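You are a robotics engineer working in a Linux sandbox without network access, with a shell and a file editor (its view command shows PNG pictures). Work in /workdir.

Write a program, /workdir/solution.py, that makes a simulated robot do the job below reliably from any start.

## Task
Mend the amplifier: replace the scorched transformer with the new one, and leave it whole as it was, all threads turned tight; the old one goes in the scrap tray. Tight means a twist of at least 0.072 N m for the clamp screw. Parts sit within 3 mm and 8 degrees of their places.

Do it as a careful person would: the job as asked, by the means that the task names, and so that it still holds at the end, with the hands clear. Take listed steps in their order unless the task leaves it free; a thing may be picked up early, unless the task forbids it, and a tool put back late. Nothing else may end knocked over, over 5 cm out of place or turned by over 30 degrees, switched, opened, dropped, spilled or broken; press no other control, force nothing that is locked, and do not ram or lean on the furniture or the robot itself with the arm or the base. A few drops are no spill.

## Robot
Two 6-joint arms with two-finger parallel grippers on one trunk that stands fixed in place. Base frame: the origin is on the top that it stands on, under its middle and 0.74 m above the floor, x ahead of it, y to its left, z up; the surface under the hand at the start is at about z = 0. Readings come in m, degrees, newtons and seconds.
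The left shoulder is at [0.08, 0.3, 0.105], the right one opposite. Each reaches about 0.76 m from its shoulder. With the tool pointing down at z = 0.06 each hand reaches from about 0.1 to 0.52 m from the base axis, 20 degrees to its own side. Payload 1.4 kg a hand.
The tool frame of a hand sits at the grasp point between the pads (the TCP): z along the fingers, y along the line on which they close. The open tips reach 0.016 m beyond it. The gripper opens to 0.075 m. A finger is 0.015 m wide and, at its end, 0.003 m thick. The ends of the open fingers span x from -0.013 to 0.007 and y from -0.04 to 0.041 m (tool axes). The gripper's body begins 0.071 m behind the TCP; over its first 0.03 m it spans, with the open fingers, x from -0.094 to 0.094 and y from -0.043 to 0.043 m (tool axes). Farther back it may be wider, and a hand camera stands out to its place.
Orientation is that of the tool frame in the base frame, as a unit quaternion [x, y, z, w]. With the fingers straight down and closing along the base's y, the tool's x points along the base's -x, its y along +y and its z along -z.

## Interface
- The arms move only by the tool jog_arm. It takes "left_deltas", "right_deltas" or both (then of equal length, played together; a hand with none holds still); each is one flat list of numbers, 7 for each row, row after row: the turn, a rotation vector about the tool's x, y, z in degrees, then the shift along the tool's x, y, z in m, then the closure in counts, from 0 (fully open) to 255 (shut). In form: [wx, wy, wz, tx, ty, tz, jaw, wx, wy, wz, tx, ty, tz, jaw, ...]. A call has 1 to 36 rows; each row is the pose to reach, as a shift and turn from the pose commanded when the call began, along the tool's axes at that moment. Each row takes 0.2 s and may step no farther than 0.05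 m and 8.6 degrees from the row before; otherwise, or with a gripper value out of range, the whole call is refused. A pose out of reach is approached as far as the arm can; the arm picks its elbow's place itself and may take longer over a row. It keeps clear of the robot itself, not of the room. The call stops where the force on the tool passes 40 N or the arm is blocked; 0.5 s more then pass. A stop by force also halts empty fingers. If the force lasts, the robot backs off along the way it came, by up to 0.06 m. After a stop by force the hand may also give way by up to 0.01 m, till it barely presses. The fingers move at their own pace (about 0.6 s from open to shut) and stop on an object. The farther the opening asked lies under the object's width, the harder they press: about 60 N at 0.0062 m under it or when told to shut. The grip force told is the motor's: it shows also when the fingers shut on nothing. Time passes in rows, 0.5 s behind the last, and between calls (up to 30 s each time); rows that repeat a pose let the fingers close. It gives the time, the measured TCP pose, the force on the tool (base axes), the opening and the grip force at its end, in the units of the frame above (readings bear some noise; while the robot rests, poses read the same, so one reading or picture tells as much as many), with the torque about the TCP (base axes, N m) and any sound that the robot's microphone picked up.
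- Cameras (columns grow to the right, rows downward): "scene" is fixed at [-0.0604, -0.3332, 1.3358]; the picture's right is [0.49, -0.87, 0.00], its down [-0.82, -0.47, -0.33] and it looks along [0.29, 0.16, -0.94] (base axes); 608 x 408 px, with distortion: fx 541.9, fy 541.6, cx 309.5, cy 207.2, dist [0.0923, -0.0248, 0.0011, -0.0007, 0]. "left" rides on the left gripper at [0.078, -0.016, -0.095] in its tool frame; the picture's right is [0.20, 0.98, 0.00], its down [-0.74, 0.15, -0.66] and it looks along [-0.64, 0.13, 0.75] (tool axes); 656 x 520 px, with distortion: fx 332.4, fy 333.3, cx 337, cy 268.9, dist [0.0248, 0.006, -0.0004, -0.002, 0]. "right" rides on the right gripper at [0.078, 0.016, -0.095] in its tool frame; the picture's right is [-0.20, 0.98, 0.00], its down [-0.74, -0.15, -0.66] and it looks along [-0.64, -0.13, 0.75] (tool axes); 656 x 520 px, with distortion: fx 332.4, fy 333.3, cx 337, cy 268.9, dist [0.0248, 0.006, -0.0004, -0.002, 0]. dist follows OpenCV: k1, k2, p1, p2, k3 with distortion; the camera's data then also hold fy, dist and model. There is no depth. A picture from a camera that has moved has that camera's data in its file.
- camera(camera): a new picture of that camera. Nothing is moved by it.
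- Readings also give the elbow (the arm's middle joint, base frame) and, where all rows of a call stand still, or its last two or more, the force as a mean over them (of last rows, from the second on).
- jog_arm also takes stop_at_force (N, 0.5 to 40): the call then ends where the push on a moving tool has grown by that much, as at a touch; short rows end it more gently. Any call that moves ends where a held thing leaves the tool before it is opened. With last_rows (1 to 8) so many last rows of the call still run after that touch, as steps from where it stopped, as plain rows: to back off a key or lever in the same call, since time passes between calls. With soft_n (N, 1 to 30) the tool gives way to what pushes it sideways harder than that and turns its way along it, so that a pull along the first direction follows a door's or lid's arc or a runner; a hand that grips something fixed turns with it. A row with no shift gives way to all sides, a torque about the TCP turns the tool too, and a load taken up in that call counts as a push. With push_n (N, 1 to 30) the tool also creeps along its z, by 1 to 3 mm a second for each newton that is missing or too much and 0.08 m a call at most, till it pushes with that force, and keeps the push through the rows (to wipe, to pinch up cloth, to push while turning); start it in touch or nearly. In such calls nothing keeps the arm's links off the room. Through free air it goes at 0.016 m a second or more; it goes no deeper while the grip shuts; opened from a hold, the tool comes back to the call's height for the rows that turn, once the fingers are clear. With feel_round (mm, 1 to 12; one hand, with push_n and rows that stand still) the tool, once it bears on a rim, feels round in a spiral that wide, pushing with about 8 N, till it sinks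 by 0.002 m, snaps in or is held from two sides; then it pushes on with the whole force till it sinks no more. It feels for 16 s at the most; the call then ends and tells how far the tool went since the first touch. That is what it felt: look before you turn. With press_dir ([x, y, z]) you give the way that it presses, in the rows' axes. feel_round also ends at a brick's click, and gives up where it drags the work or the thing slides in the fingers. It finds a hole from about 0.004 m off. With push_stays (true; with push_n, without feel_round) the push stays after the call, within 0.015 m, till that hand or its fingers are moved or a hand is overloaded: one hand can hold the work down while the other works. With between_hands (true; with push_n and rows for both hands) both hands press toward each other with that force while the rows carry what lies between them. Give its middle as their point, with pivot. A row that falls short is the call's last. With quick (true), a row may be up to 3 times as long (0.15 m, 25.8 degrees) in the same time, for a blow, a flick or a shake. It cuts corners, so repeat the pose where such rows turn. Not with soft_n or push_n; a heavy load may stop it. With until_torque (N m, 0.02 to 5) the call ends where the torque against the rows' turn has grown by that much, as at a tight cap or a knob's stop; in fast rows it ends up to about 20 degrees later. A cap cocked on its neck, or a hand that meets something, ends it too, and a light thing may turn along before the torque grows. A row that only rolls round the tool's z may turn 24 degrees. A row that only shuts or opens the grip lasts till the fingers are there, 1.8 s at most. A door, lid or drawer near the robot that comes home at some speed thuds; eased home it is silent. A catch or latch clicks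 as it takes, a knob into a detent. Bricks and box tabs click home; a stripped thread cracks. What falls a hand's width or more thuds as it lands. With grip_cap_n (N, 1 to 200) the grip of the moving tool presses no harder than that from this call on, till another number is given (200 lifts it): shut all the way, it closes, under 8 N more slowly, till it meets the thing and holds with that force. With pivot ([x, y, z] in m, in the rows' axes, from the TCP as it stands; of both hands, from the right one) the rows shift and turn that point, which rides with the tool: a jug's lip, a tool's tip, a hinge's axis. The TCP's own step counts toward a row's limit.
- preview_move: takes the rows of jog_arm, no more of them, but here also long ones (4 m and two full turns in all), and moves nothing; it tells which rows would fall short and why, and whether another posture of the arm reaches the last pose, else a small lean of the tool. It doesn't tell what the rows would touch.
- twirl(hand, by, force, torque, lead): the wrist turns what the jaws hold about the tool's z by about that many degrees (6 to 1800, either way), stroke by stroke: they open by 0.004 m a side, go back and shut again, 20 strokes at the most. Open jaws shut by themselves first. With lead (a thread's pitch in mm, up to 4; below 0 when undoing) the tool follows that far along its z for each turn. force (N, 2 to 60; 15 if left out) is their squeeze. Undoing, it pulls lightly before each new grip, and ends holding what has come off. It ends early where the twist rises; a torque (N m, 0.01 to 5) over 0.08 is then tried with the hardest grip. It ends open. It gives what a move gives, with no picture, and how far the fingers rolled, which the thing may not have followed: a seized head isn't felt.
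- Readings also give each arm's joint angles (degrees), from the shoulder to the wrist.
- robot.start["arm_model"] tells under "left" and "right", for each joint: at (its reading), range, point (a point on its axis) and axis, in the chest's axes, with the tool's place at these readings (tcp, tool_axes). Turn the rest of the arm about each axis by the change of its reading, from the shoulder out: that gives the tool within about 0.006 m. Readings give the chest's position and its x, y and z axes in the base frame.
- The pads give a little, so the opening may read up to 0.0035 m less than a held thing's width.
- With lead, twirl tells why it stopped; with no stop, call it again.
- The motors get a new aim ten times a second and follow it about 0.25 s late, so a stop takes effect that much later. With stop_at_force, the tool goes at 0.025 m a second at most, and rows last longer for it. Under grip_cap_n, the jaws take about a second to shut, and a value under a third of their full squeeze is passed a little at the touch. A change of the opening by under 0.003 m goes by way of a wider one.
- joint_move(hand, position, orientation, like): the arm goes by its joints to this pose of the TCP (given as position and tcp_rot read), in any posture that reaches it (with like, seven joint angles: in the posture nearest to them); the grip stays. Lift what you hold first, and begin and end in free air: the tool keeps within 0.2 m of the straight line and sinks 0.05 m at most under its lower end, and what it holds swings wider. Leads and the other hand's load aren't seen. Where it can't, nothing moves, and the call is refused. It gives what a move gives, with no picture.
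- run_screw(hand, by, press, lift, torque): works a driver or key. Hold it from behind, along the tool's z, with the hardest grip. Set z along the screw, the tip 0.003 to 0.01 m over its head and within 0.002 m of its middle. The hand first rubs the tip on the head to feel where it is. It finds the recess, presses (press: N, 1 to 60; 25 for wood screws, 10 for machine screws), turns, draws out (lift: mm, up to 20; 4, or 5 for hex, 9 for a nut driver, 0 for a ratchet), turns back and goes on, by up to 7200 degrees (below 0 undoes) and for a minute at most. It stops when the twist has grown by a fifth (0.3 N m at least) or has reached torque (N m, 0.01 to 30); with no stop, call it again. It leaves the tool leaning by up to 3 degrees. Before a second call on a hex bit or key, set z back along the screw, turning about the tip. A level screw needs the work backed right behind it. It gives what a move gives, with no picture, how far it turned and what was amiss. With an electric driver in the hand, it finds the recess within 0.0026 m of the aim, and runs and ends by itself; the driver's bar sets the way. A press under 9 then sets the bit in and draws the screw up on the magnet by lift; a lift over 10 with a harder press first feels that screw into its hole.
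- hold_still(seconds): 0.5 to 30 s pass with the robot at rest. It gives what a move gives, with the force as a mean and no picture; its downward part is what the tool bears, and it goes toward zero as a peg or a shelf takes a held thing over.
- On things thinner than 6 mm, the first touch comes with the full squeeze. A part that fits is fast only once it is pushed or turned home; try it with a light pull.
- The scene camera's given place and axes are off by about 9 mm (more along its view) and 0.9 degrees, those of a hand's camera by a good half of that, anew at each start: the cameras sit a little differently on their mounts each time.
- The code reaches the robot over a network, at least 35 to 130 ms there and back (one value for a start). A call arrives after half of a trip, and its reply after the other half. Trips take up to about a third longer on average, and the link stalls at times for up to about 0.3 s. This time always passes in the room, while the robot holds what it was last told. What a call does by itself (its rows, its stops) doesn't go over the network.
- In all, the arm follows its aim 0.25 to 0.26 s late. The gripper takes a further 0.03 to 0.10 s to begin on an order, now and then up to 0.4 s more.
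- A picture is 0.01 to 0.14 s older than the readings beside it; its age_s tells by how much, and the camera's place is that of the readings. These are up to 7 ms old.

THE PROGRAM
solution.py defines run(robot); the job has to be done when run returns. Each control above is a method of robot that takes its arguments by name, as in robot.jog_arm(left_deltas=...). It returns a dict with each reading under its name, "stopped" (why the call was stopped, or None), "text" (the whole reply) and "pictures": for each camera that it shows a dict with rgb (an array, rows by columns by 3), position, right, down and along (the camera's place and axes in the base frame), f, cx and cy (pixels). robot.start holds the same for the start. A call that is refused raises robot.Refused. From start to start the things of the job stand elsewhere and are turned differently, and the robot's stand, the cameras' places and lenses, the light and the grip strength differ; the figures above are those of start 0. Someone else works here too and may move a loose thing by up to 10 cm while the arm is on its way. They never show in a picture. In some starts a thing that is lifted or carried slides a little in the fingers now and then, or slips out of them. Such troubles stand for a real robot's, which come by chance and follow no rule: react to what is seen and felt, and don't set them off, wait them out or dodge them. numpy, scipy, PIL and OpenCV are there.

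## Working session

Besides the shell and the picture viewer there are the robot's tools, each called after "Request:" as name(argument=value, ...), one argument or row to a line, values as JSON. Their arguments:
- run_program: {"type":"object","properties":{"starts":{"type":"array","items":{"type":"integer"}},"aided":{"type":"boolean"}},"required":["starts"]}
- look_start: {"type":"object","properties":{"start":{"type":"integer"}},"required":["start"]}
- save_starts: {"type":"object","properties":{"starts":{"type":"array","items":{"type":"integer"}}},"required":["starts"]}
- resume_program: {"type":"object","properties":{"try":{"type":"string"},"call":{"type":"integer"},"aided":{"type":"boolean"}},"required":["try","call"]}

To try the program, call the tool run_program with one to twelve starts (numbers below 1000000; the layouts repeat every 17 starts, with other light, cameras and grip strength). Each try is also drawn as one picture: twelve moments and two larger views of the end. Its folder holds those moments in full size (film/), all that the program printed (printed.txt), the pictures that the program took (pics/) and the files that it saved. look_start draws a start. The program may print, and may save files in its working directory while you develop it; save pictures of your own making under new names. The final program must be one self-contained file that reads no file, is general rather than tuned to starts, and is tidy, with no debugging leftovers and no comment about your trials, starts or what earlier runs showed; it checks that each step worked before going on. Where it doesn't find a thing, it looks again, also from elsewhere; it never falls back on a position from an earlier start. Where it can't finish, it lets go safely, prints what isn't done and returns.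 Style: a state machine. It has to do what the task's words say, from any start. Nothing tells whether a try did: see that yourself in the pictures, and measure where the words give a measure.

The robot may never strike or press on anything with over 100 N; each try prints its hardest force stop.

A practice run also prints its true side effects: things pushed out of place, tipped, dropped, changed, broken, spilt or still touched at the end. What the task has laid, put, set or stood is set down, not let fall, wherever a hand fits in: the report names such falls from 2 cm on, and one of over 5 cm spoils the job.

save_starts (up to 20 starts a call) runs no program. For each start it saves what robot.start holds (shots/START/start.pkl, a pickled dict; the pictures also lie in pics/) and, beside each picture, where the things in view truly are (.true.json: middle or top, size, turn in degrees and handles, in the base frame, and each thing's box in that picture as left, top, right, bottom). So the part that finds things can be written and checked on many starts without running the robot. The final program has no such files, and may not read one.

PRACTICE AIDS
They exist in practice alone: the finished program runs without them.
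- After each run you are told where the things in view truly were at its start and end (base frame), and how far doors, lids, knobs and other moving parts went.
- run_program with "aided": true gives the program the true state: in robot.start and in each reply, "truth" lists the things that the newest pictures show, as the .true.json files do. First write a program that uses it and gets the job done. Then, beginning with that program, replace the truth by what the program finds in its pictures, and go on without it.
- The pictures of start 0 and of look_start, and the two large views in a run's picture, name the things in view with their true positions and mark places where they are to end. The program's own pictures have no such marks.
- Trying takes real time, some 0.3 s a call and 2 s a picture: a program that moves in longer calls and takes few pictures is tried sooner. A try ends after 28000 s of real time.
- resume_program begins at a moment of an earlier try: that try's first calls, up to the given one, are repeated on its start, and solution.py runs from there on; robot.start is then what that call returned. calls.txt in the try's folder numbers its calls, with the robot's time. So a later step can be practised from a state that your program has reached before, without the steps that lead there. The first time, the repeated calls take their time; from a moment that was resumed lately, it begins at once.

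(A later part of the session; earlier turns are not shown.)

Request:
run_program(
  starts=[20,23,27,28,29,30,31,32,33,34,35,36],
  aided=true,
)

```text
start 20: the program ran to its end; ended at 510 s after 347 calls; force stops 0; side effects: none; picture: runs/050_start20/film.png
truly, at the start (base frame, m): amplifier chassis middle [0.358, -0.105, 0.031], turned -92.0 degrees; new transformer middle [0.37, -0.339, 0.02], turned 38.0 degrees; clamp disc middle [0.351, -0.07, 0.053], turned -92.0 degrees; clamp screw middle [0.351, -0.07, 0.052], turned -92.0 degrees; scorched transformer middle [0.351, -0.08, 0.037], turned -92.0 degrees; scrap top [0.277, 0.143, 0.004], turned -88.0 degrees; yellow test lead middle [0.32, 0.32, 0.003]; red test lead middle [0.319, 0.43, 0.003]; spares board middle [0.295, -0.45, 0.011], turned -92.0 degrees; yellow plug middle [0.196, 0.293, 0.007], turned -90.0 degrees; scrap tray middle [0.277, 0.143, 0.015], turned -88.0 degrees; yellow plug middle [0.196, 0.347, 0.007], turned -90.0 degrees; cross screwdriver middle [0.293, -0.512, 0.024], turned -2.0 degrees; leaflet middle [0.579, -0.099, 0.133], turned -94.0 degrees; yellow polishing cloth middle [0.519, 0.61, 0.017], its own corners [[0.501, 0.616, 0.001], [0.475, 0.54, 0.001], [0.579, 0.601, 0.001], [0.61, 0.663, 0.001]], 22% lying open; blue plug middle [0.196, -0.583, 0.007], turned -90.0 degrees
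truly, at the end (base frame, m): amplifier chassis middle [0.358, -0.105, 0.031], turned -92.0 degrees; new transformer middle [0.334, -0.34, 0.016], turned -115.0 degrees; scorched transformer middle [0.246, 0.127, 0.019], turned -146.0 degrees; scrap top [0.277, 0.143, 0.004], turned -88.0 degrees; red test lead middle [0.319, 0.43, 0.003]; yellow test lead middle [0.32, 0.32, 0.003]; yellow plug middle [0.196, 0.347, 0.007], turned -90.0 degrees; spares board middle [0.294, -0.454, 0.011], turned -93.0 degrees; yellow plug middle [0.196, 0.293, 0.007], turned -90.0 degrees; cross screwdriver middle [0.292, -0.521, 0.024], turned -3.0 degrees; yellow polishing cloth middle [0.519, 0.61, 0.017], its own corners [[0.501, 0.616, 0.001], [0.475, 0.54, 0.001], [0.579, 0.601, 0.001], [0.61, 0.663, 0.001]], 22% lying open; scrap tray middle [0.277, 0.143, 0.015], turned -88.0 degrees; leaflet middle [0.579, -0.099, 0.133], turned -94.0 degrees; drive drum middle [0.03, -0.445, 0.013], turned -86.0 degrees; blue test lead middle [0.319, -0.61, 0.003]
While trying to lay the scorched transformer in the scrap tray: dropped.
While trying to lift the scorched transformer out: the scorched transformer has moved.
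While trying to plug the new transformer in: dropped.
While trying to pick up the new transformer: the new transformer lies upside down.
While trying to pick up the new transformer: the new transformer lies upside down.
While trying to pick up the new transformer: the new transformer lies upside down.
While trying to pick up the new transformer: the new transformer lies upside down.
While trying to pick up the new transformer: the new transformer lies upside down.
While trying to pick up the new transformer: the new transformer lies upside down.
Not done: pick up the new transformer; plug the new transformer in; pick the clamp disc up again; put the clamp disc back; turn the clamp screw tight.

start 23: the program ran to its end; ended at 942 s after 424 calls; force stops 0; side effects: none; picture: runs/050_start23/film.png
truly, at the start (base frame, m): amplifier chassis middle [0.296, -0.241, 0.031], turned -81.0 degrees; new transformer middle [0.331, -0.515, 0.024], turned -41.0 degrees; clamp disc middle [0.283, -0.208, 0.053], turned -81.0 degrees; scorched transformer middle [0.284, -0.217, 0.037], turned -81.0 degrees; scrap top [0.284, 0.028, 0.004], turned -85.0 degrees; leaflet middle [0.53, -0.245, 0.133], turned -90.0 degrees; red test lead middle [0.269, 0.33, 0.003]; yellow test lead middle [0.27, 0.22, 0.003]; yellow polishing cloth middle [0.469, 0.51, 0.017], its own corners [[0.451, 0.516, 0.001], [0.425, 0.44, 0.001], [0.529, 0.501, 0.001], [0.56, 0.563, 0.001]], 22% lying open; spares board middle [0.274, -0.529, 0.011], turned -93.0 degrees; scrap tray middle [0.284, 0.028, 0.015], turned -85.0 degrees; cross screwdriver middle [0.271, -0.591, 0.024], turned -3.0 degrees; blue test lead middle [0.269, -0.71, 0.003]
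truly, at the end (base frame, m): amplifier chassis middle [0.296, -0.241, 0.031], turned -81.0 degrees; new transformer middle [0.291, -0.326, 0.056], turned -91.0 degrees; clamp disc middle [0.234, -0.153, 0.029], turned -81.0 degrees; clamp screw middle [0.234, -0.153, 0.034], turned 104.0 degrees; scorched transformer middle [0.26, 0.018, 0.019], turned -110.0 degrees; scrap top [0.284, 0.028, 0.004], turned -85.0 degrees; red test lead middle [0.269, 0.33, 0.003]; yellow polishing cloth middle [0.469, 0.51, 0.017], its own corners [[0.451, 0.516, 0.001], [0.425, 0.44, 0.001], [0.529, 0.501, 0.001], [0.56, 0.563, 0.001]], 22% lying open; leaflet middle [0.53, -0.245, 0.133], turned -90.0 degrees; yellow test lead middle [0.27, 0.22, 0.003]; spares board middle [0.274, -0.529, 0.011], turned -93.0 degrees; cross screwdriver middle [0.271, -0.591, 0.024], turned -3.0 degrees; scrap tray middle [0.284, 0.028, 0.015], turned -85.0 degrees; grey cloth tray middle [0.475, 0.74, 0.015], turned -90.0 degrees; blue test lead middle [0.269, -0.71, 0.003]; drive drum middle [-0.02, -0.545, 0.013], turned -86.0 degrees
While trying to lay the scorched transformer in the scrap tray: dropped.
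While trying to plug the new transformer in: dropped.
While trying to plug the new transformer in: the new transformer is nowhere to be seen.
While trying to plug the new transformer in: the new transformer is nowhere to be seen.
While trying to plug the new transformer in: the new transformer is nowhere to be seen.
While trying to plug the new transformer in: the new transformer is nowhere to be seen.
While trying to plug the new transformer in: the new transformer is nowhere to be seen.
While trying to plug the new transformer in: the new transformer is nowhere to be seen.
Not done: plug the new transformer in; pick the clamp disc up again; put the clamp disc back; turn the clamp screw tight.

start 27: the program ran to its end; ended at 475 s after 273 calls; force stops 0; side effects: none; picture: runs/050_start27/film.png
truly, at the start (base frame, m): amplifier chassis middle [0.23, -0.16, 0.031], turned -84.0 degrees; new transformer middle [0.47, -0.356, 0.024], turned 45.0 degrees; clamp disc middle [0.219, -0.126, 0.053], turned -84.0 degrees; scorched transformer middle [0.22, -0.136, 0.037], turned -84.0 degrees; yellow test lead middle [0.37, 0.27, 0.003]; red test lead middle [0.369, 0.38, 0.003]; yellow plug middle [0.246, 0.297, 0.007], turned -90.0 degrees; spares board middle [0.358, -0.434, 0.011], turned -96.0 degrees; red plug middle [0.256, 0.353, 0.007], turned -90.0 degrees; red plug middle [0.256, 0.407, 0.007], turned -90.0 degrees; cross screwdriver middle [0.351, -0.496, 0.024], turned -6.0 degrees; scrap tray middle [0.34, 0.096, 0.015], turned -104.0 degrees; leaflet middle [0.639, -0.164, 0.133], turned -91.0 degrees; yellow polishing cloth middle [0.569, 0.56, 0.017], its own corners [[0.551, 0.566, 0.001], [0.525, 0.49, 0.001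], [0.629, 0.551, 0.001], [0.66, 0.613, 0.001]], 22% lying open; blue test lead middle [0.369, -0.66, 0.003]; drive drum middle [0.08, -0.495, 0.013], turned -86.0 degrees
truly, at the end (base frame, m): amplifier chassis middle [0.23, -0.16, 0.031], turned -84.0 degrees; new transformer middle [0.22, -0.135, 0.037], turned -84.0 degrees; clamp disc middle [0.218, -0.126, 0.053], turned -83.0 degrees; clamp screw middle [0.219, -0.126, 0.056], turned 79.0 degrees; scorched transformer middle [0.315, 0.095, 0.019], turned -110.0 degrees; red test lead middle [0.369, 0.38, 0.003]; red plug middle [0.256, 0.407, 0.007], turned -90.0 degrees; red plug middle [0.256, 0.353, 0.007], turned -90.0 degrees; spares board middle [0.358, -0.434, 0.011], turned -96.0 degrees; yellow plug middle [0.246, 0.297, 0.007], turned -90.0 degrees; yellow test lead middle [0.37, 0.27, 0.003]; cross screwdriver middle [0.351, -0.496, 0.024], turned -6.0 degrees; yellow polishing cloth middle [0.569, 0.56, 0.017], its own corners [[0.551, 0.566, 0.001], [0.525, 0.49, 0.001], [0.629, 0.551, 0.001], [0.66, 0.613, 0.001]], 22% lying open; drive drum middle [0.08, -0.495, 0.013], turned -86.0 degrees; leaflet middle [0.639, -0.164, 0.133], turned -91.0 degrees; scrap tray middle [0.34, 0.096, 0.015], turned -104.0 degrees
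While trying to lay the scorched transformer in the scrap tray: dropped.
While trying to plug the new transformer in: dropped.
The amplifier is mended.

start 28: the program ran to its end; ended at 391 s after 255 calls; force stops 0; side effects: none; picture: runs/050_start28/film.png
truly, at the start (base frame, m): amplifier chassis middle [0.287, -0.157, 0.031], turned -86.0 degrees; new transformer middle [0.381, -0.412, 0.024], turned 41.0 degrees; clamp disc middle [0.276, -0.122, 0.053], turned -86.0 degrees; clamp screw middle [0.276, -0.122, 0.052], turned -86.0 degrees; scorched transformer middle [0.277, -0.132, 0.037], turned -86.0 degrees; scrap top [0.377, 0.147, 0.004], turned -97.0 degrees; yellow test lead middle [0.32, 0.32, 0.003]; leaflet middle [0.558, -0.181, 0.133], turned -90.0 degrees; scrap tray middle [0.377, 0.147, 0.015], turned -97.0 degrees; red test lead middle [0.319, 0.43, 0.003]; spares board middle [0.298, -0.424, 0.011], turned -94.0 degrees; yellow plug middle [0.196, 0.293, 0.007], turned -90.0 degrees; cross screwdriver middle [0.293, -0.486, 0.024], turned -4.0 degrees; red plug middle [0.206, 0.457, 0.007], turned -90.0 degrees; blue test lead middle [0.319, -0.61, 0.003]; yellow polishing cloth middle [0.519, 0.61, 0.017], its own corners [[0.501, 0.616, 0.001], [0.475, 0.54, 0.001], [0.579, 0.601, 0.001], [0.61, 0.663, 0.001]], 22% lying open
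truly, at the end (base frame, m): amplifier chassis middle [0.287, -0.157, 0.031], turned -86.0 degrees; new transformer middle [0.277, -0.131, 0.04], turned -86.0 degrees; clamp disc middle [0.276, -0.122, 0.056], turned -86.0 degrees; clamp screw middle [0.276, -0.122, 0.056], turned 98.0 degrees; scorched transformer middle [0.352, 0.143, 0.019], turned -110.0 degrees; scrap top [0.377, 0.147, 0.004], turned -97.0 degrees; red test lead middle [0.319, 0.43, 0.003]; yellow test lead middle [0.32, 0.32, 0.003]; spares board middle [0.298, -0.424, 0.011], turned -94.0 degrees; yellow plug middle [0.196, 0.347, 0.007], turned -90.0 degrees; cross screwdriver middle [0.293, -0.486, 0.024], turned -4.0 degrees; yellow plug middle [0.196, 0.293, 0.007], turned -90.0 degrees; leaflet middle [0.558, -0.181, 0.133], turned -90.0 degrees; yellow polishing cloth middle [0.519, 0.61, 0.017], its own corners [[0.501, 0.616, 0.001], [0.475, 0.54, 0.001], [0.579, 0.601, 0.001], [0.61, 0.663, 0.001]], 22% lying open; scrap tray middle [0.377, 0.147, 0.015], turned -97.0 degrees; blue test lead middle [0.319, -0.61, 0.003]
While trying to lay the scorched transformer in the scrap tray: dropped.
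While trying to lift the scorched transformer out: the scorched transformer has moved.
While trying to lay the scorched transformer in the scrap tray: the scrap tray is not to be seen.
While trying to plug the new transformer in: dropped.
The amplifier is mended.

start 29: the program ran to its end; ended at 366 s after 228 calls; force stops 0; side effects: ps burnt was dropped, not set down; picture: runs/050_start29/film.png
truly, at the start (base frame, m): amplifier chassis middle [0.283, -0.189, 0.031], turned -47.0 degrees; new transformer middle [0.366, -0.454, 0.024], turned -141.0 degrees; clamp disc middle [0.253, -0.168, 0.053], turned -47.0 degrees; scorched transformer middle [0.259, -0.175, 0.037], turned -47.0 degrees; yellow test lead middle [0.37, 0.27, 0.003]; red test lead middle [0.369, 0.38, 0.003]; yellow plug middle [0.246, 0.297, 0.007], turned -90.0 degrees; red plug middle [0.256, 0.353, 0.007], turned -90.0 degrees; red plug middle [0.256, 0.407, 0.007], turned -90.0 degrees; spares board middle [0.346, -0.471, 0.011], turned -86.0 degrees; leaflet middle [0.618, -0.234, 0.133], turned -92.0 degrees; scrap tray middle [0.37, 0.088, 0.015], turned -94.0 degrees; cross screwdriver middle [0.35, -0.533, 0.024], turned 4.0 degrees; yellow polishing cloth middle [0.569, 0.56, 0.017], its own corners [[0.551, 0.566, 0.001], [0.525, 0.49, 0.001], [0.629, 0.551, 0.001], [0.66, 0.613, 0.001]], 22% lying open; blue test lead middle [0.369, -0.66, 0.003]; drive drum middle [0.08, -0.495, 0.013], turned -86.0 degrees
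truly, at the end (base frame, m): amplifier chassis middle [0.283, -0.189, 0.031], turned -47.0 degrees; new transformer middle [0.366, -0.454, 0.024], turned -141.0 degrees; clamp disc middle [0.181, -0.152, 0.029], turned -47.0 degrees; clamp screw middle [0.181, -0.152, 0.034], turned 108.0 degrees; scorched transformer middle [0.331, -0.024, 0.015], turned -85.0 degrees; red test lead middle [0.369, 0.38, 0.003]; red plug middle [0.256, 0.407, 0.007], turned -90.0 degrees; red plug middle [0.256, 0.353, 0.007], turned -90.0 degrees; yellow plug middle [0.246, 0.297, 0.007], turned -90.0 degrees; yellow test lead middle [0.37, 0.27, 0.003]; spares board middle [0.346, -0.471, 0.011], turned -86.0 degrees; cross screwdriver middle [0.35, -0.533, 0.024], turned 4.0 degrees; yellow polishing cloth middle [0.569, 0.56, 0.017], its own corners [[0.551, 0.566, 0.001], [0.525, 0.49, 0.001], [0.629, 0.551, 0.001], [0.66, 0.613, 0.001]], 22% lying open; leaflet middle [0.618, -0.234, 0.133], turned -92.0 degrees; drive drum middle [0.08, -0.495, 0.013], turned -86.0 degrees; scrap tray middle [0.371, 0.091, 0.015], turned -95.0 degrees
While trying to lay the scorched transformer in the scrap tray: dropped.
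While trying to lift the scorched transformer out: the scorched transformer is not to be seen.
While trying to lift the scorched transformer out: the scorched transformer is not to be seen.
While trying to lift the scorched transformer out: the scorched transformer is not to be seen.
While trying to lift the scorched transformer out: the scorched transformer is not to be seen.
While trying to lift the scorched transformer out: the scorched transformer is not to be seen.
While trying to lift the scorched transformer out: the scorched transformer is not to be seen.
Not done: lift the scorched transformer out; lay the scorched transformer in the scrap tray; pick up the new transformer; plug the new transformer in; pick the clamp disc up again; put the clamp disc back; turn the clamp screw tight.

start 30: the program ran to its end; ended at 311 s after 200 calls; force stops 0; side effects: ps burnt is still touched; ps burnt was dropped, not set down; picture: runs/050_start30/film.png
truly, at the start (base frame, m): amplifier chassis middle [0.417, -0.204, 0.031], turned -91.0 degrees; new transformer middle [0.264, -0.288, 0.015], turned 146.0 degrees; clamp disc middle [0.41, -0.169, 0.053], turned -91.0 degrees; clamp screw middle [0.41, -0.169, 0.052], turned -91.0 degrees; scorched transformer middle [0.41, -0.178, 0.037], turned -91.0 degrees; scrap top [0.373, 0.118, 0.004], turned -72.0 degrees; yellow test lead middle [0.37, 0.27, 0.003]; red test lead middle [0.369, 0.38, 0.003]; scrap tray middle [0.373, 0.118, 0.015], turned -72.0 degrees; spares board middle [0.34, -0.48, 0.011], turned -93.0 degrees; leaflet middle [0.625, -0.188, 0.133], turned -89.0 degrees; cross screwdriver middle [0.337, -0.542, 0.024], turned -3.0 degrees; yellow polishing cloth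 middle [0.569, 0.56, 0.017], its own corners [[0.551, 0.566, 0.001], [0.525, 0.49, 0.001], [0.629, 0.551, 0.001], [0.66, 0.613, 0.001]], 22% lying open; blue test lead middle [0.369, -0.66, 0.003]; blue plug middle [0.246, -0.633, 0.007], turned -90.0 degrees; drive drum middle [0.08, -0.495, 0.013], turned -86.0 degrees
truly, at the end (base frame, m): amplifier chassis middle [0.417, -0.204, 0.031], turned -91.0 degrees; new transformer middle [0.264, -0.288, 0.015], turned 146.0 degrees; clamp disc middle [0.369, -0.108, 0.029], turned -91.0 degrees; clamp screw middle [0.368, -0.107, 0.034], turned 87.0 degrees; scorched transformer middle [0.454, -0.039, 0.015], turned -134.0 degrees; scrap top [0.373, 0.118, 0.004], turned -72.0 degrees; scrap tray middle [0.373, 0.118, 0.015], turned -72.0 degrees; red test lead middle [0.369, 0.38, 0.003]; yellow plug middle [0.246, 0.297, 0.007], turned -90.0 degrees; yellow test lead middle [0.37, 0.27, 0.003]; leaflet middle [0.625, -0.188, 0.133], turned -89.0 degrees; yellow polishing cloth middle [0.569, 0.56, 0.017], its own corners [[0.551, 0.566, 0.001], [0.525, 0.49, 0.001], [0.629, 0.551, 0.001], [0.66, 0.613, 0.001]], 22% lying open; folded blue t-shirt middle [0.239, 0.738, 0.029], turned -89.0 degrees; folded blue t-shirt middle [0.246, 0.741, 0.009], turned -91.0 degrees
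While trying to lay the scorched transformer in the scrap tray: dropped.
While trying to lift the scorched transformer out: the scorched transformer is not to be seen.
While trying to lift the scorched transformer out: the scorched transformer is not to be seen.
While trying to lift the scorched transformer out: a pose is out of the arm's reach.
While trying to lift the scorched transformer out: a pose is out of the arm's reach.
While trying to lift the scorched transformer out: a pose is out of the arm's reach.
While trying to lift the scorched transformer out: a pose is out of the arm's reach.
Not done: lift the scorched transformer out; lay the scorched transformer in the scrap tray; pick up the new transformer; plug the new transformer in; pick the clamp disc up again; put the clamp disc back; turn the clamp screw tight.

start 31: the program ran to its end; ended at 524 s after 328 calls; force stops 0; side effects: none; picture: runs/050_start31/film.png
truly, at the start (base frame, m): amplifier chassis middle [0.235, -0.146, 0.031], turned -84.0 degrees; new transformer middle [0.414, -0.293, 0.018], turned 93.0 degrees; clamp disc middle [0.223, -0.112, 0.053], turned -84.0 degrees; clamp screw middle [0.223, -0.112, 0.052], turned -84.0 degrees; scorched transformer middle [0.224, -0.122, 0.037], turned -84.0 degrees; scrap top [0.299, 0.094, 0.004], turned -88.0 degrees; yellow test lead middle [0.32, 0.32, 0.003]; red test lead middle [0.319, 0.43, 0.003]; spares board middle [0.305, -0.428, 0.011], turned -86.0 degrees; yellow plug middle [0.196, 0.293, 0.007], turned -90.0 degrees; yellow plug middle [0.196, 0.347, 0.007], turned -90.0 degrees; cross screwdriver middle [0.309, -0.49, 0.024], turned 4.0 degrees; leaflet middle [0.566, -0.108, 0.133],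 turned -90.0 degrees; scrap tray middle [0.299, 0.094, 0.015], turned -88.0 degrees; blue test lead middle [0.319, -0.61, 0.003]; yellow polishing cloth middle [0.519, 0.61, 0.017], its own corners [[0.501, 0.616, 0.001], [0.475, 0.54, 0.001], [0.579, 0.601, 0.001], [0.61, 0.663, 0.001]], 22% lying open
truly, at the end (base frame, m): amplifier chassis middle [0.235, -0.146, 0.031], turned -84.0 degrees; new transformer middle [0.224, -0.121, 0.04], turned -83.0 degrees; clamp disc middle [0.223, -0.111, 0.055], turned -84.0 degrees; scorched transformer middle [0.277, 0.087, 0.019], turned -90.0 degrees; scrap top [0.299, 0.094, 0.004], turned -88.0 degrees; red test lead middle [0.319, 0.43, 0.003]; yellow test lead middle [0.32, 0.32, 0.003]; red plug middle [0.206, 0.403, 0.007], turned -90.0 degrees; spares board middle [0.305, -0.428, 0.011], turned -86.0 degrees; yellow plug middle [0.196, 0.347, 0.007], turned -90.0 degrees; yellow plug middle [0.196, 0.293, 0.007], turned -90.0 degrees; cross screwdriver middle [0.309, -0.49, 0.024], turned 4.0 degrees; yellow polishing cloth middle [0.519, 0.61, 0.017], its own corners [[0.501, 0.616, 0.001], [0.475, 0.54, 0.001], [0.579, 0.601, 0.001], [0.61, 0.663, 0.001]], 22% lying open; leaflet middle [0.566, -0.108, 0.133], turned -90.0 degrees; blue plug middle [0.196, -0.583, 0.007], turned -90.0 degrees; blue test lead middle [0.319, -0.61, 0.003]
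While trying to lay the scorched transformer in the scrap tray: dropped.
While trying to lift the scorched transformer out: the scorched transformer is not to be seen.
While trying to pick up the new transformer: the new transformer is not to be seen.
While trying to plug the new transformer in: dropped.
While trying to plug the new transformer in: the new transformer doesn't sit right.
While trying to plug the new transformer in: the new transformer doesn't sit right.
The amplifier is mended.

start 32: the program ran to its end; ended at 326 s after 220 calls; force stops 0; side effects: ps burnt was dropped, not set down; picture: runs/050_start32/film.png
truly, at the start (base frame, m): amplifier chassis middle [0.353, -0.117, 0.031], turned -102.0 degrees; new transformer middle [0.372, -0.327, 0.024], turned 41.0 degrees; clamp disc middle [0.353, -0.082, 0.053], turned -102.0 degrees; clamp screw middle [0.353, -0.082, 0.052], turned -102.0 degrees; scorched transformer middle [0.351, -0.091, 0.037], turned -102.0 degrees; scrap top [0.311, 0.161, 0.004], turned -66.0 degrees; yellow test lead middle [0.32, 0.32, 0.003]; spares board middle [0.322, -0.413, 0.011], turned -86.0 degrees; red test lead middle [0.319, 0.43, 0.003]; scrap tray middle [0.311, 0.161, 0.015], turned -66.0 degrees; cross screwdriver middle [0.326, -0.475, 0.024], turned 4.0 degrees; leaflet middle [0.591, -0.18, 0.133], turned -90.0 degrees; yellow plug middle [0.196, 0.293, 0.007], turned -90.0 degrees; yellow plug middle [0.196, 0.347, 0.007], turned -90.0 degrees; blue test lead middle [0.319, -0.61, 0.003]; yellow polishing cloth middle [0.519, 0.61, 0.017], its own corners [[0.501, 0.616, 0.001], [0.475, 0.54, 0.001], [0.579, 0.601, 0.001], [0.61, 0.663, 0.001]], 22% lying open
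truly, at the end (base frame, m): amplifier chassis middle [0.353, -0.117, 0.031], turned -102.0 degrees; new transformer middle [0.372, -0.327, 0.024], turned 41.0 degrees; clamp disc middle [0.325, -0.012, 0.029], turned -102.0 degrees; clamp screw middle [0.326, -0.013, 0.034], turned 49.0 degrees; scorched transformer middle [0.381, 0.049, 0.015], turned -172.0 degrees; scrap top [0.309, 0.164, 0.004], turned -67.0 degrees; red test lead middle [0.319, 0.43, 0.003]; yellow test lead middle [0.32, 0.32, 0.003]; spares board middle [0.322, -0.413, 0.011], turned -86.0 degrees; red plug middle [0.206, 0.403, 0.007], turned -90.0 degrees; yellow plug middle [0.196, 0.347, 0.007], turned -90.0 degrees; cross screwdriver middle [0.326, -0.475, 0.024], turned 4.0 degrees; yellow plug middle [0.196, 0.293, 0.007], turned -90.0 degrees; yellow polishing cloth middle [0.519, 0.61, 0.017], its own corners [[0.501, 0.616, 0.001], [0.475, 0.54, 0.001], [0.579, 0.601, 0.001], [0.61, 0.663, 0.001]], 22% lying open; scrap tray middle [0.309, 0.164, 0.015], turned -67.0 degrees; leaflet middle [0.591, -0.18, 0.133], turned -90.0 degrees
While trying to lay the scorched transformer in the scrap tray: dropped.
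While trying to lift the scorched transformer out: the scorched transformer is not to be seen.
While trying to lift the scorched transformer out: the scorched transformer is not to be seen.
While trying to lift the scorched transformer out: the scorched transformer has moved.
While trying to lift the scorched transformer out: the scorched transformer is not to be seen.
While trying to lift the scorched transformer out: the scorched transformer is not to be seen.
While trying to lift the scorched transformer out: the scorched transformer is not to be seen.
Not done: lift the scorched transformer out; lay the scorched transformer in the scrap tray; pick up the new transformer; plug the new transformer in; pick the clamp disc up again; put the clamp disc back; turn the clamp screw tight.

start 33: the program ran to its end; ended at 388 s after 260 calls; force stops 0; side effects: none; picture: runs/050_start33/film.png
truly, at the start (base frame, m): amplifier chassis middle [0.256, -0.128, 0.031], turned -113.0 degrees; new transformer middle [0.395, -0.398, 0.024], turned 143.0 degrees; clamp disc middle [0.262, -0.093, 0.053], turned -113.0 degrees; clamp screw middle [0.262, -0.093, 0.052], turned -113.0 degrees; scorched transformer middle [0.259, -0.102, 0.037], turned -113.0 degrees; scrap top [0.334, 0.155, 0.004], turned -86.0 degrees; yellow test lead middle [0.32, 0.32, 0.003]; red test lead middle [0.319, 0.43, 0.003]; scrap tray middle [0.334, 0.155, 0.015], turned -86.0 degrees; spares board middle [0.297, -0.417, 0.011], turned -96.0 degrees; leaflet middle [0.566, -0.158, 0.133], turned -89.0 degrees; yellow plug middle [0.196, 0.293, 0.007], turned -90.0 degrees; yellow plug middle [0.196, 0.347, 0.007], turned -90.0 degrees; cross screwdriver middle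 [0.291, -0.479, 0.024], turned -6.0 degrees; red plug middle [0.206, 0.457, 0.007], turned -90.0 degrees; blue test lead middle [0.319, -0.61, 0.003]
truly, at the end (base frame, m): amplifier chassis middle [0.256, -0.128, 0.031], turned -113.0 degrees; new transformer middle [0.259, -0.102, 0.037], turned -114.0 degrees; clamp disc middle [0.262, -0.094, 0.053], turned -113.0 degrees; clamp screw middle [0.262, -0.093, 0.056], turned 53.0 degrees; scorched transformer middle [0.303, 0.138, 0.019], turned -151.0 degrees; scrap top [0.334, 0.155, 0.004], turned -86.0 degrees; red test lead middle [0.319, 0.43, 0.003]; yellow test lead middle [0.32, 0.32, 0.003]; spares board middle [0.297, -0.417, 0.011], turned -96.0 degrees; red plug middle [0.206, 0.403, 0.007], turned -90.0 degrees; yellow plug middle [0.196, 0.347, 0.007], turned -90.0 degrees; cross screwdriver middle [0.291, -0.479, 0.024], turned -6.0 degrees; yellow plug middle [0.196, 0.293, 0.007], turned -90.0 degrees; leaflet middle [0.566, -0.158, 0.133], turned -89.0 degrees; yellow polishing cloth middle [0.519, 0.61, 0.017], its own corners [[0.501, 0.616, 0.001], [0.475, 0.54, 0.001], [0.579, 0.601, 0.001], [0.61, 0.663, 0.001]], 22% lying open; scrap tray middle [0.334, 0.155, 0.015], turned -86.0 degrees
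While trying to lay the scorched transformer in the scrap tray: dropped.
While trying to lift the scorched transformer out: the scorched transformer is not to be seen.
While trying to plug the new transformer in: dropped.
The amplifier is mended.

start 34: the program ran to its end; ended at 888 s after 424 calls; force stops 0; side effects: none; picture: runs/050_start34/film.png
truly, at the start (base frame, m): amplifier chassis middle [0.282, -0.186, 0.031], turned -115.0 degrees; new transformer middle [0.473, -0.357, 0.022], turned 156.0 degrees; clamp disc middle [0.289, -0.151, 0.053], turned -115.0 degrees; scorched transformer middle [0.285, -0.159, 0.037], turned -115.0 degrees; yellow test lead middle [0.37, 0.27, 0.003]; red test lead middle [0.369, 0.38, 0.003]; yellow plug middle [0.246, 0.297, 0.007], turned -90.0 degrees; red plug middle [0.256, 0.353, 0.007], turned -90.0 degrees; yellow plug middle [0.246, 0.243, 0.007], turned -90.0 degrees; spares board middle [0.37, -0.46, 0.011], turned -90.0 degrees; red plug middle [0.256, 0.407, 0.007], turned -90.0 degrees; leaflet middle [0.63, -0.195, 0.133], turned -90.0 degrees; cross screwdriver middle [0.37, -0.522, 0.024], turned 0.0 degrees; scrap tray middle [0.337, 0.085, 0.015], turned -82.0 degrees; yellow polishing cloth middle [0.569, 0.56, 0.017], its own corners [[0.551, 0.566, 0.001], [0.525, 0.49, 0.001], [0.629, 0.551, 0.001], [0.66, 0.613, 0.001]], 22% lying open; drive drum middle [0.08, -0.495, 0.013], turned -86.0 degrees
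truly, at the end (base frame, m): amplifier chassis middle [0.282, -0.186, 0.031], turned -115.0 degrees; new transformer middle [0.394, -0.233, 0.025], turned -135.0 degrees; clamp disc middle [0.262, -0.068, 0.029], turned -121.0 degrees; red test lead middle [0.369, 0.38, 0.003]; red plug middle [0.256, 0.407, 0.007], turned -90.0 degrees; red plug middle [0.256, 0.353, 0.007], turned -90.0 degrees; yellow plug middle [0.246, 0.297, 0.007], turned -90.0 degrees; yellow test lead middle [0.37, 0.27, 0.003]; spares board middle [0.37, -0.46, 0.011], turned -90.0 degrees; yellow plug middle [0.246, 0.243, 0.007], turned -90.0 degrees; cross screwdriver middle [0.37, -0.522, 0.024], turned 0.0 degrees; yellow polishing cloth middle [0.569, 0.56, 0.017], its own corners [[0.551, 0.566, 0.001], [0.525, 0.49, 0.001], [0.629, 0.551, 0.001], [0.66, 0.613, 0.001]], 22% lying open; leaflet middle [0.63, -0.195, 0.133], turned -90.0 degrees; drive drum middle [0.08, -0.495, 0.013], turned -86.0 degrees; folded blue t-shirt middle [0.239, 0.738, 0.029], turned -89.0 degrees; scrap tray middle [0.337, 0.085, 0.015], turned -82.0 degrees
While trying to lay the scorched transformer in the scrap tray: dropped.
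While trying to lift the scorched transformer out: the load has slipped out of the fingers.
While trying to plug the new transformer in: dropped.
While trying to pick up the new transformer: the new transformer is not to be seen.
While trying to pick up the new transformer: the new transformer is not to be seen.
While trying to pick up the new transformer: the new transformer is not to be seen.
While trying to pick up the new transformer: the new transformer is not to be seen.
While trying to pick up the new transformer: the new transformer is not to be seen.
While trying to pick up the new transformer: the new transformer is not to be seen.
Not done: pick up the new transformer; plug the new transformer in; pick the clamp disc up again; put the clamp disc back; turn the clamp screw tight.

start 35: the program ran to its end; ended at 513 s after 264 calls; force stops 0; side effects: ps burnt was dropped, not set down; picture: runs/050_start35/film.png
truly, at the start (base frame, m): amplifier chassis middle [0.283, -0.12, 0.031], turned -86.0 degrees; new transformer middle [0.366, -0.371, 0.024], turned -11.0 degrees; clamp disc middle [0.272, -0.086, 0.053], turned -86.0 degrees; clamp screw middle [0.272, -0.086, 0.052], turned -86.0 degrees; scorched transformer middle [0.273, -0.095, 0.037], turned -86.0 degrees; scrap top [0.293, 0.129, 0.004], turned -91.0 degrees; yellow test lead middle [0.32, 0.32, 0.003]; spares board middle [0.32, -0.387, 0.011], turned -90.0 degrees; red test lead middle [0.319, 0.43, 0.003]; cross screwdriver middle [0.32, -0.449, 0.024], turned 0.0 degrees; yellow plug middle [0.196, 0.293, 0.007], turned -90.0 degrees; scrap tray middle [0.293, 0.129, 0.015], turned -91.0 degrees; leaflet middle [0.58, -0.145, 0.133], turned -90.0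 degrees; yellow plug middle [0.196, 0.347, 0.007], turned -90.0 degrees; blue test lead middle [0.319, -0.61, 0.003]; yellow polishing cloth middle [0.519, 0.61, 0.017], its own corners [[0.501, 0.616, 0.001], [0.475, 0.54, 0.001], [0.579, 0.601, 0.001], [0.61, 0.663, 0.001]], 22% lying open
truly, at the end (base frame, m): amplifier chassis middle [0.283, -0.12, 0.031], turned -86.0 degrees; new transformer middle [0.366, -0.371, 0.024], turned -11.0 degrees; clamp disc middle [0.228, -0.027, 0.029], turned -86.0 degrees; clamp screw middle [0.227, -0.028, 0.034], turned 87.0 degrees; scorched transformer middle [0.286, 0.017, 0.036], turned -105.0 degrees; scrap top [0.293, 0.132, 0.004], turned -91.0 degrees; red test lead middle [0.319, 0.43, 0.003]; spares board middle [0.32, -0.387, 0.011], turned -90.0 degrees; yellow test lead middle [0.32, 0.32, 0.003]; red plug middle [0.206, 0.403, 0.007], turned -90.0 degrees; red plug middle [0.206, 0.457, 0.007], turned -90.0 degrees; cross screwdriver middle [0.32, -0.449, 0.024], turned 0.0 degrees; yellow plug middle [0.196, 0.347, 0.007], turned -90.0 degrees; yellow plug middle [0.196, 0.293, 0.007], turned -90.0 degrees; yellow polishing cloth middle [0.519, 0.61, 0.017], its own corners [[0.501, 0.616, 0.001], [0.475, 0.54, 0.001], [0.579, 0.601, 0.001], [0.61, 0.663, 0.001]], 22% lying open; leaflet middle [0.58, -0.145, 0.133], turned -90.0 degrees
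While trying to lay the scorched transformer in the scrap tray: dropped.
While trying to lift the scorched transformer out: the scorched transformer is not to be seen.
While trying to lift the scorched transformer out: the scorched transformer is not to be seen.
While trying to lift the scorched transformer out: the scorched transformer is not to be seen.
While trying to lift the scorched transformer out: the scorched transformer is not to be seen.
While trying to lift the scorched transformer out: the scorched transformer is not to be seen.
While trying to lift the scorched transformer out: the scorched transformer is not to be seen.
Not done: lift the scorched transformer out; lay the scorched transformer in the scrap tray; pick up the new transformer; plug the new transformer in; pick the clamp disc up again; put the clamp disc back; turn the clamp screw tight.

start 36: the program ran to its end; ended at 395 s after 270 calls; force stops 0; side effects: none; picture: runs/050_start36/film.png
truly, at the start (base frame, m): amplifier chassis middle [0.286, -0.178, 0.031], turned -110.0 degrees; new transformer middle [0.383, -0.405, 0.024], turned 23.0 degrees; clamp disc middle [0.291, -0.143, 0.053], turned -110.0 degrees; scorched transformer middle [0.288, -0.152, 0.037], turned -110.0 degrees; scrap top [0.369, 0.107, 0.004], turned -116.0 degrees; yellow test lead middle [0.37, 0.27, 0.003]; red test lead middle [0.369, 0.38, 0.003]; yellow plug middle [0.246, 0.297, 0.007], turned -90.0 degrees; spares board middle [0.344, -0.461, 0.011], turned -85.0 degrees; scrap tray middle [0.369, 0.107, 0.015], turned -116.0 degrees; leaflet middle [0.623, -0.167, 0.133], turned -92.0 degrees; cross screwdriver middle [0.35, -0.523, 0.024], turned 5.0 degrees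; yellow polishing cloth middle [0.569, 0.56, 0.017], its own corners [[0.551, 0.566, 0.001], [0.525, 0.49, 0.001], [0.629, 0.551, 0.001], [0.66, 0.613, 0.001]], 22% lying open; blue test lead middle [0.369, -0.66, 0.003]; drive drum middle [0.08, -0.495, 0.013], turned -86.0 degrees
truly, at the end (base frame, m): amplifier chassis middle [0.286, -0.178, 0.031], turned -110.0 degrees; new transformer middle [0.288, -0.152, 0.037], turned -110.0 degrees; clamp disc middle [0.291, -0.144, 0.053], turned -110.0 degrees; clamp screw middle [0.291, -0.143, 0.056], turned 67.0 degrees; scorched transformer middle [0.341, 0.118, 0.019], turned -157.0 degrees; red test lead middle [0.369, 0.38, 0.003]; yellow plug middle [0.246, 0.297, 0.007], turned -90.0 degrees; yellow test lead middle [0.37, 0.27, 0.003]; spares board middle [0.344, -0.462, 0.011], turned -85.0 degrees; cross screwdriver middle [0.35, -0.523, 0.024], turned 5.0 degrees; yellow polishing cloth middle [0.569, 0.56, 0.017], its own corners [[0.551, 0.566, 0.001], [0.525, 0.49, 0.001], [0.629, 0.551, 0.001], [0.66, 0.613, 0.001]], 22% lying open; drive drum middle [0.08, -0.495, 0.013], turned -86.0 degrees; scrap tray middle [0.37, 0.107, 0.015], turned -116.0 degrees; leaflet middle [0.623, -0.167, 0.133], turned -92.0 degrees; blue test lead middle [0.369, -0.66, 0.003]
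While trying to lay the scorched transformer in the scrap tray: dropped.
While trying to plug the new transformer in: dropped.
The amplifier is mended.
```

```bash
cd /workdir && for k in 29 30 32 35; do echo "--- $k"; grep -E "^ L|^==|TROUBLE|DROP|^grasp" runs/050_start$k/log.txt | awk '/DROP sco/{f=1} f' | sed -E 's/amp [0-9]+\/[0-9]+ \[[^]]*\] \|//; s/  +/ /g' | cut -c1-200 | head -24; done
```

```text
--- 29
DROP scorched transformer 0.63
!! TROUBLE dropped ['scrap_old:1020', 'set_down:1264', 'travel:1225', 'swing:813', 'play_rows:1475']
 L150 tip [-112.9 175.7 131.9] amp - | sco - | SEARCH sco 86/108 [314.3 -15.9 2.5 2.2 -84.5] TRUE [331. -24. 15.] 0 -85.0
== SCRAP_OLD call 150 04:06:54
== LIFT_OLD call 150 04:06:54
 L152 tip [-97.5 179.5 132.5] amp - | scr 99/118 [-0.6 2.2 1.5 -1.7 1.3 -0.7]
grasp (150, 21)
 L155 tip [-65.7 168.4 90.9] amp - | sco 79/107 [-1.8 -3.5 0.1 -1.9 -0.5 -0.9] TRUE [331. -24. 15.] 0 -85.0
 L157 tip [-66.1 166.5 45.4] amp - | sco 71/105 [-1.3 -0.2 0.1 -0.1 -0.3 -0.1] TRUE [331. -24. 15.] 0 -85.0
 L159 tip [-65.1 165.7 10.3] amp - | sco - | SEARCH sco - TRUE [331. -24. 15.] 0 -85.0
!! TROUBLE the scorched transformer is not to be seen ['lift_old:1012', 'take:1249', 'settle:1231', 'see:1132']
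 L162 tip [-58.1 107.8 130.8] sco 88/105 [ 3.1 0.8 -1.9 3.5 -1. 2.3] TRUE [331. -24. 15.] 0 -85.0
== LIFT_OLD call 162 04:07:31
 L164 tip [-99. 184.6 132.6] amp - | scr 101/126 [ 1. -0.4 1.4 -0.1 0. -0.1]
grasp (30, 21)
 L167 tip [-55.1 157.3 93.6] sco 88/116 [-0.9 0.3 2. -4.2 1.8 -2.5] TRUE [331. -24. 15.] 0 -85.0
 L169 tip [-55.3 161. 43.9] amp - | sco 73/110 [-1.3 0.3 0.2 0.1 -0. 0.1] TRUE [331. -24. 15.] 0 -85.0
 L171 tip [-55.6 159.2 12.2] amp - | sco - | SEARCH sco - TRUE [331. -24. 15.] 0 -85.0
!! TROUBLE the scorched transformer is not to be seen ['lift_old:1012', 'take:1249', 'settle:1231', 'see:1132']
 L174 tip [-57.9 110.8 130.7] sco 86/106 [ 1.7 -0.7 -2.5 4. -0.7 2.7] TRUE [331. -24. 15.] 0 -85.0
== LIFT_OLD call 174 04:08:09
 L176 tip [-98.2 183.7 133.9] amp - | scr 100/124 [-0.1 -0.8 -0.3 -0.8 0.1 -0. ]
grasp (135, 21)
 L179 tip [-61.4 165. 90.9] amp - | sco 77/106 [-2.2 -0.5 1.8 -3.3 0.7 -2.3] TRUE [331. -24. 15.] 0 -85.0
--- 30
DROP scorched transformer 0.85
!! TROUBLE dropped ['scrap_old:1020', 'set_down:1264', 'travel:1225', 'swing:813', 'play_rows:1475']
 L146 tip [-197.3 -126.6 132.9] amp - | sco - | SEARCH sco - TRUE [444. -36. 15.] 180 -157.0
 L148 tip [ 82.2 -149.1 134.4] sco - | SEARCH sco - TRUE [444. -36. 15.] 180 -157.0
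 L150 tip [-156.1 -157.6 135.4] amp - | sco - | SEARCH sco - TRUE [444. -36. 15.] 180 -157.0
 L152 tip [ 243.9 -109.8 132. ] sco - | SEARCH sco - TRUE [444. -36. 15.] 180 -157.0
 L154 tip [ -32.3 -233.7 134. ] sco - | SEARCH sco - TRUE [444. -36. 15.] 180 -157.0
 L156 tip [ 46.6 -31.2 133.7] sco - | SEARCH sco 83/107 [ 452.9 -29.6 1.6 6. -156.1] TRUE [444. -36. 15.] 180 -157.0
== SCRAP_OLD call 156 04:07:55
== LIFT_OLD call 156 04:07:55
 L158 tip [-190.1 -114.9 132.1] amp - | scr 129/133 [-1. -0.1 -0.3 0. -0. 0.1]
grasp (-150, 14)
 L161 tip [-138.3 42.6 93.6] amp - | sco 85/92 [-1. 1.3 0.6 -4. 3.7 1.4] TRUE [444. -36. 15.] 180 -157.0
 L163 tip [-141.4 41.5 40.2] amp - | sco 89/107 [ 0.3 -1.8 0.3 -0.8 1.6 -0.1] TRUE [444. -36. 15.] 180 -157.0
 L165 tip [-141.8 42. 44.3] amp - | sco 98/108 [ 1.5 1.3 -0.9 4. -5.2 -1.6] TRUE [444. -36. 15.] 180 -157.0
 L167 tip [-139. 43.5 41.2] amp - | sco 83/107 [-1.6 -1.6 1.2 -4.2 5.1 1.9] TRUE [444. -36. 15.] 180 -157.0
 L169 tip [-141.2 42.1 44.7] amp - | sco 97/108 [ 1.3 1.6 -1.7 4.1 -4.9 -1.9] TRUE [444. -36. 15.] 180 -157.0
 L171 tip [-141.3 41. 41.4] amp - | sco 78/107 [-1.3 -1.2 1.9 -3.8 4.4 1.5] TRUE [444. -36. 15.] 180 -157.0
 L173 tip [-141.3 43.3 45.9] amp - | sco 99/108 [ 1.4 1.4 -1.4 3.9 -4.5 -1.5] TRUE [444. -36. 15.] 180 -157.0
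 L175 tip [-140. 40.6 8.5] amp - | sco - | SEARCH sco - TRUE [444. -36. 15.] 180 -157.0
!! TROUBLE the scorched transformer is not to be seen ['lift_old:1012', 'take:1249', 'settle:1231', 'see:1132']
 L178 tip [-94.5 -21.9 133.5] sco 100/109 [-0.3 -0.9 0.4 -1.1 -2.1 -0.4] TRUE [444. -36. 15.] 180 -157.0
== LIFT_OLD call 178 04:08:48
 L180 tip [-189.3 -112.5 132.2] amp - | scr 123/133 [-0.5 -0.2 -1.1 -0.3 -0.2 -0.2]
--- 32
DROP scorched transformer 0.71
!! TROUBLE dropped ['scrap_old:1020', 'set_down:1264', 'travel:1225', 'swing:813', 'play_rows:1475']
 L154 tip [-108.7 -146.4 130.9] sco - | SEARCH sco 91/108 [ 406.3 48.2 2.5 6.2 -172.2] TRUE [381. 49. 15.] 180 -172.0
== SCRAP_OLD call 154 04:07:10
== LIFT_OLD call 154 04:07:10
 L156 tip [-106.3 -133.4 134.7] scr 101/133 [-0.9 6.6 -3.8 0.2 -1.7 -0.7]
grasp (-150, 21)
 L159 tip [-140.8 10.7 93.9] amp - | sco 70/77 [-1. -0.9 0.1 -2. 6.1 2.9] TRUE [381. 49. 15.] 180 -172.0
 L161 tip [-142.6 10.1 42.6] amp - | sco 76/106 [-0.3 -0. -0.2 -0.3 0.5 -0.7] TRUE [381. 49. 15.] 180 -172.0
 L163 tip [-142.7 9.4 12.2] amp - | sco 62/100 [-0.6 0.4 0.1 -0.1 0.1 -3.3] TRUE [381. 49. 15.] 180 -172.0
 L165 tip [-142.4 10.3 9.8] amp - | sco - | SEARCH sco - TRUE [381. 49. 15.] 180 -172.0
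!! TROUBLE the scorched transformer is not to be seen ['lift_old:1012', 'take:1249', 'settle:1231', 'see:1132']
 L168 tip [-62.5 -37.7 131.9] sco 70/96 [ 2.1 -0.8 0.7 2.3 -5.6 1.6] TRUE [381. 49. 15.] 180 -172.0
== LIFT_OLD call 168 04:07:47
 L170 tip [-109.8 -136. 135. ] scr 104/131 [ 0.6 -0.4 0.1 0.4 0.2 0. ]
grasp (-150, 21)
 L173 tip [-137.9 12.4 90.4] amp - | sco 75/85 [-1.1 0.7 -0.6 -2. 4.7 2.4] TRUE [381. 49. 15.] 180 -172.0
 L175 tip [-142.8 8.8 45.7] amp - | sco 78/106 [-0.8 -0.1 -0.1 -0.5 1. -0.6] TRUE [381. 49. 15.] 180 -172.0
 L177 tip [-142.3 10.7 10. ] amp - | sco - | SEARCH sco - TRUE [381. 49. 15.] 180 -172.0
!! TROUBLE the scorched transformer is not to be seen ['lift_old:1012', 'take:1249', 'settle:1231', 'see:1132']
 L180 tip [-63.3 -38.3 132.4] sco 80/107 [ 2.8 -1.1 1.2 2.4 -5.7 -2.2] TRUE [381. 49. 15.] 180 -172.0
== LIFT_OLD call 180 04:08:18
 L182 tip [-105.3 -137.2 132.6] scr 109/132 [ 0.2 0.5 -0.3 -0.4 -0.1 -0.4]
grasp (135, 21)
--- 35
DROP scorched transformer 0.61
!! TROUBLE dropped ['scrap_old:1020', 'set_down:1264', 'travel:1225', 'swing:813', 'play_rows:1475']
 L150 tip [-157.7 -22.9 132. ] amp - | sco - | SEARCH sco - TRUE [286. 17. 36.] 40 -105.0
 L152 tip [154.4 -12.6 134.4] sco - | SEARCH sco - TRUE [286. 17. 36.] 40 -105.0
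 L154 tip [-78.7 -3. 131.6] sco - | SEARCH sco - TRUE [286. 17. 36.] 40 -105.0
 L156 tip [321.3 11.4 135.6] amp - | sco - | SEARCH sco - TRUE [286. 17. 36.] 40 -105.0
 L158 tip [ 31.5 -84.5 133.3] sco - | SEARCH sco - TRUE [286. 17. 36.] 40 -105.0
 L160 tip [130.4 108.5 135.7] sco - | SEARCH sco - TRUE [286. 17. 36.] 40 -105.0
 L162 tip [337.5 100.6 130.8] amp - | sco - | SEARCH sco - TRUE [286. 17. 36.] 40 -105.0
 L164 tip [154.3 -10.3 132.3] sco - | SEARCH sco 80/103 [279.6 22.8 12.2 17.9 129. ] TRUE [286. 17. 36.] 40 -105.0
== SCRAP_OLD call 164 04:08:30
== LIFT_OLD call 164 04:08:30
 L166 tip [-147.3 -9.9 132.7] amp - | scr 88/107 [ 0.8 1.3 4.1 -1.3 -0. -0. ]
grasp (-135, 21)
 L169 tip [-112.4 30.1 90.8] sco - | SEARCH sco - TRUE [286. 17. 36.] 40 -105.0
!! TROUBLE the scorched transformer is not to be seen ['lift_old:1012', 'take:1244', 'see:1132']
 L171 tip [-71.8 -5.4 133.3] sco - | SEARCH sco - TRUE [286. 17. 36.] 40 -105.0
 L173 tip [153.7 -11.6 134. ] sco - | SEARCH sco - TRUE [286. 17. 36.] 40 -105.0
 L175 tip [-80.7 -1.9 131.8] sco - | SEARCH sco - TRUE [286. 17. 36.] 40 -105.0
 L177 tip [321.6 10.1 134. ] amp - | sco - | SEARCH sco - TRUE [286. 17. 36.] 40 -105.0
 L179 tip [ 31.9 -85.6 133.4] sco - | SEARCH sco 64/101 [278.5 13.4 17.8 23.8 19.8] TRUE [286. 17. 36.] 40 -105.0
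== LIFT_OLD call 179 04:09:32
 L181 tip [-148.5 -6.4 133.3] amp - | scr 93/117 [-1.5 -0.4 -0.7 -0.5 0.3 0.2]
grasp (30, 21)
```

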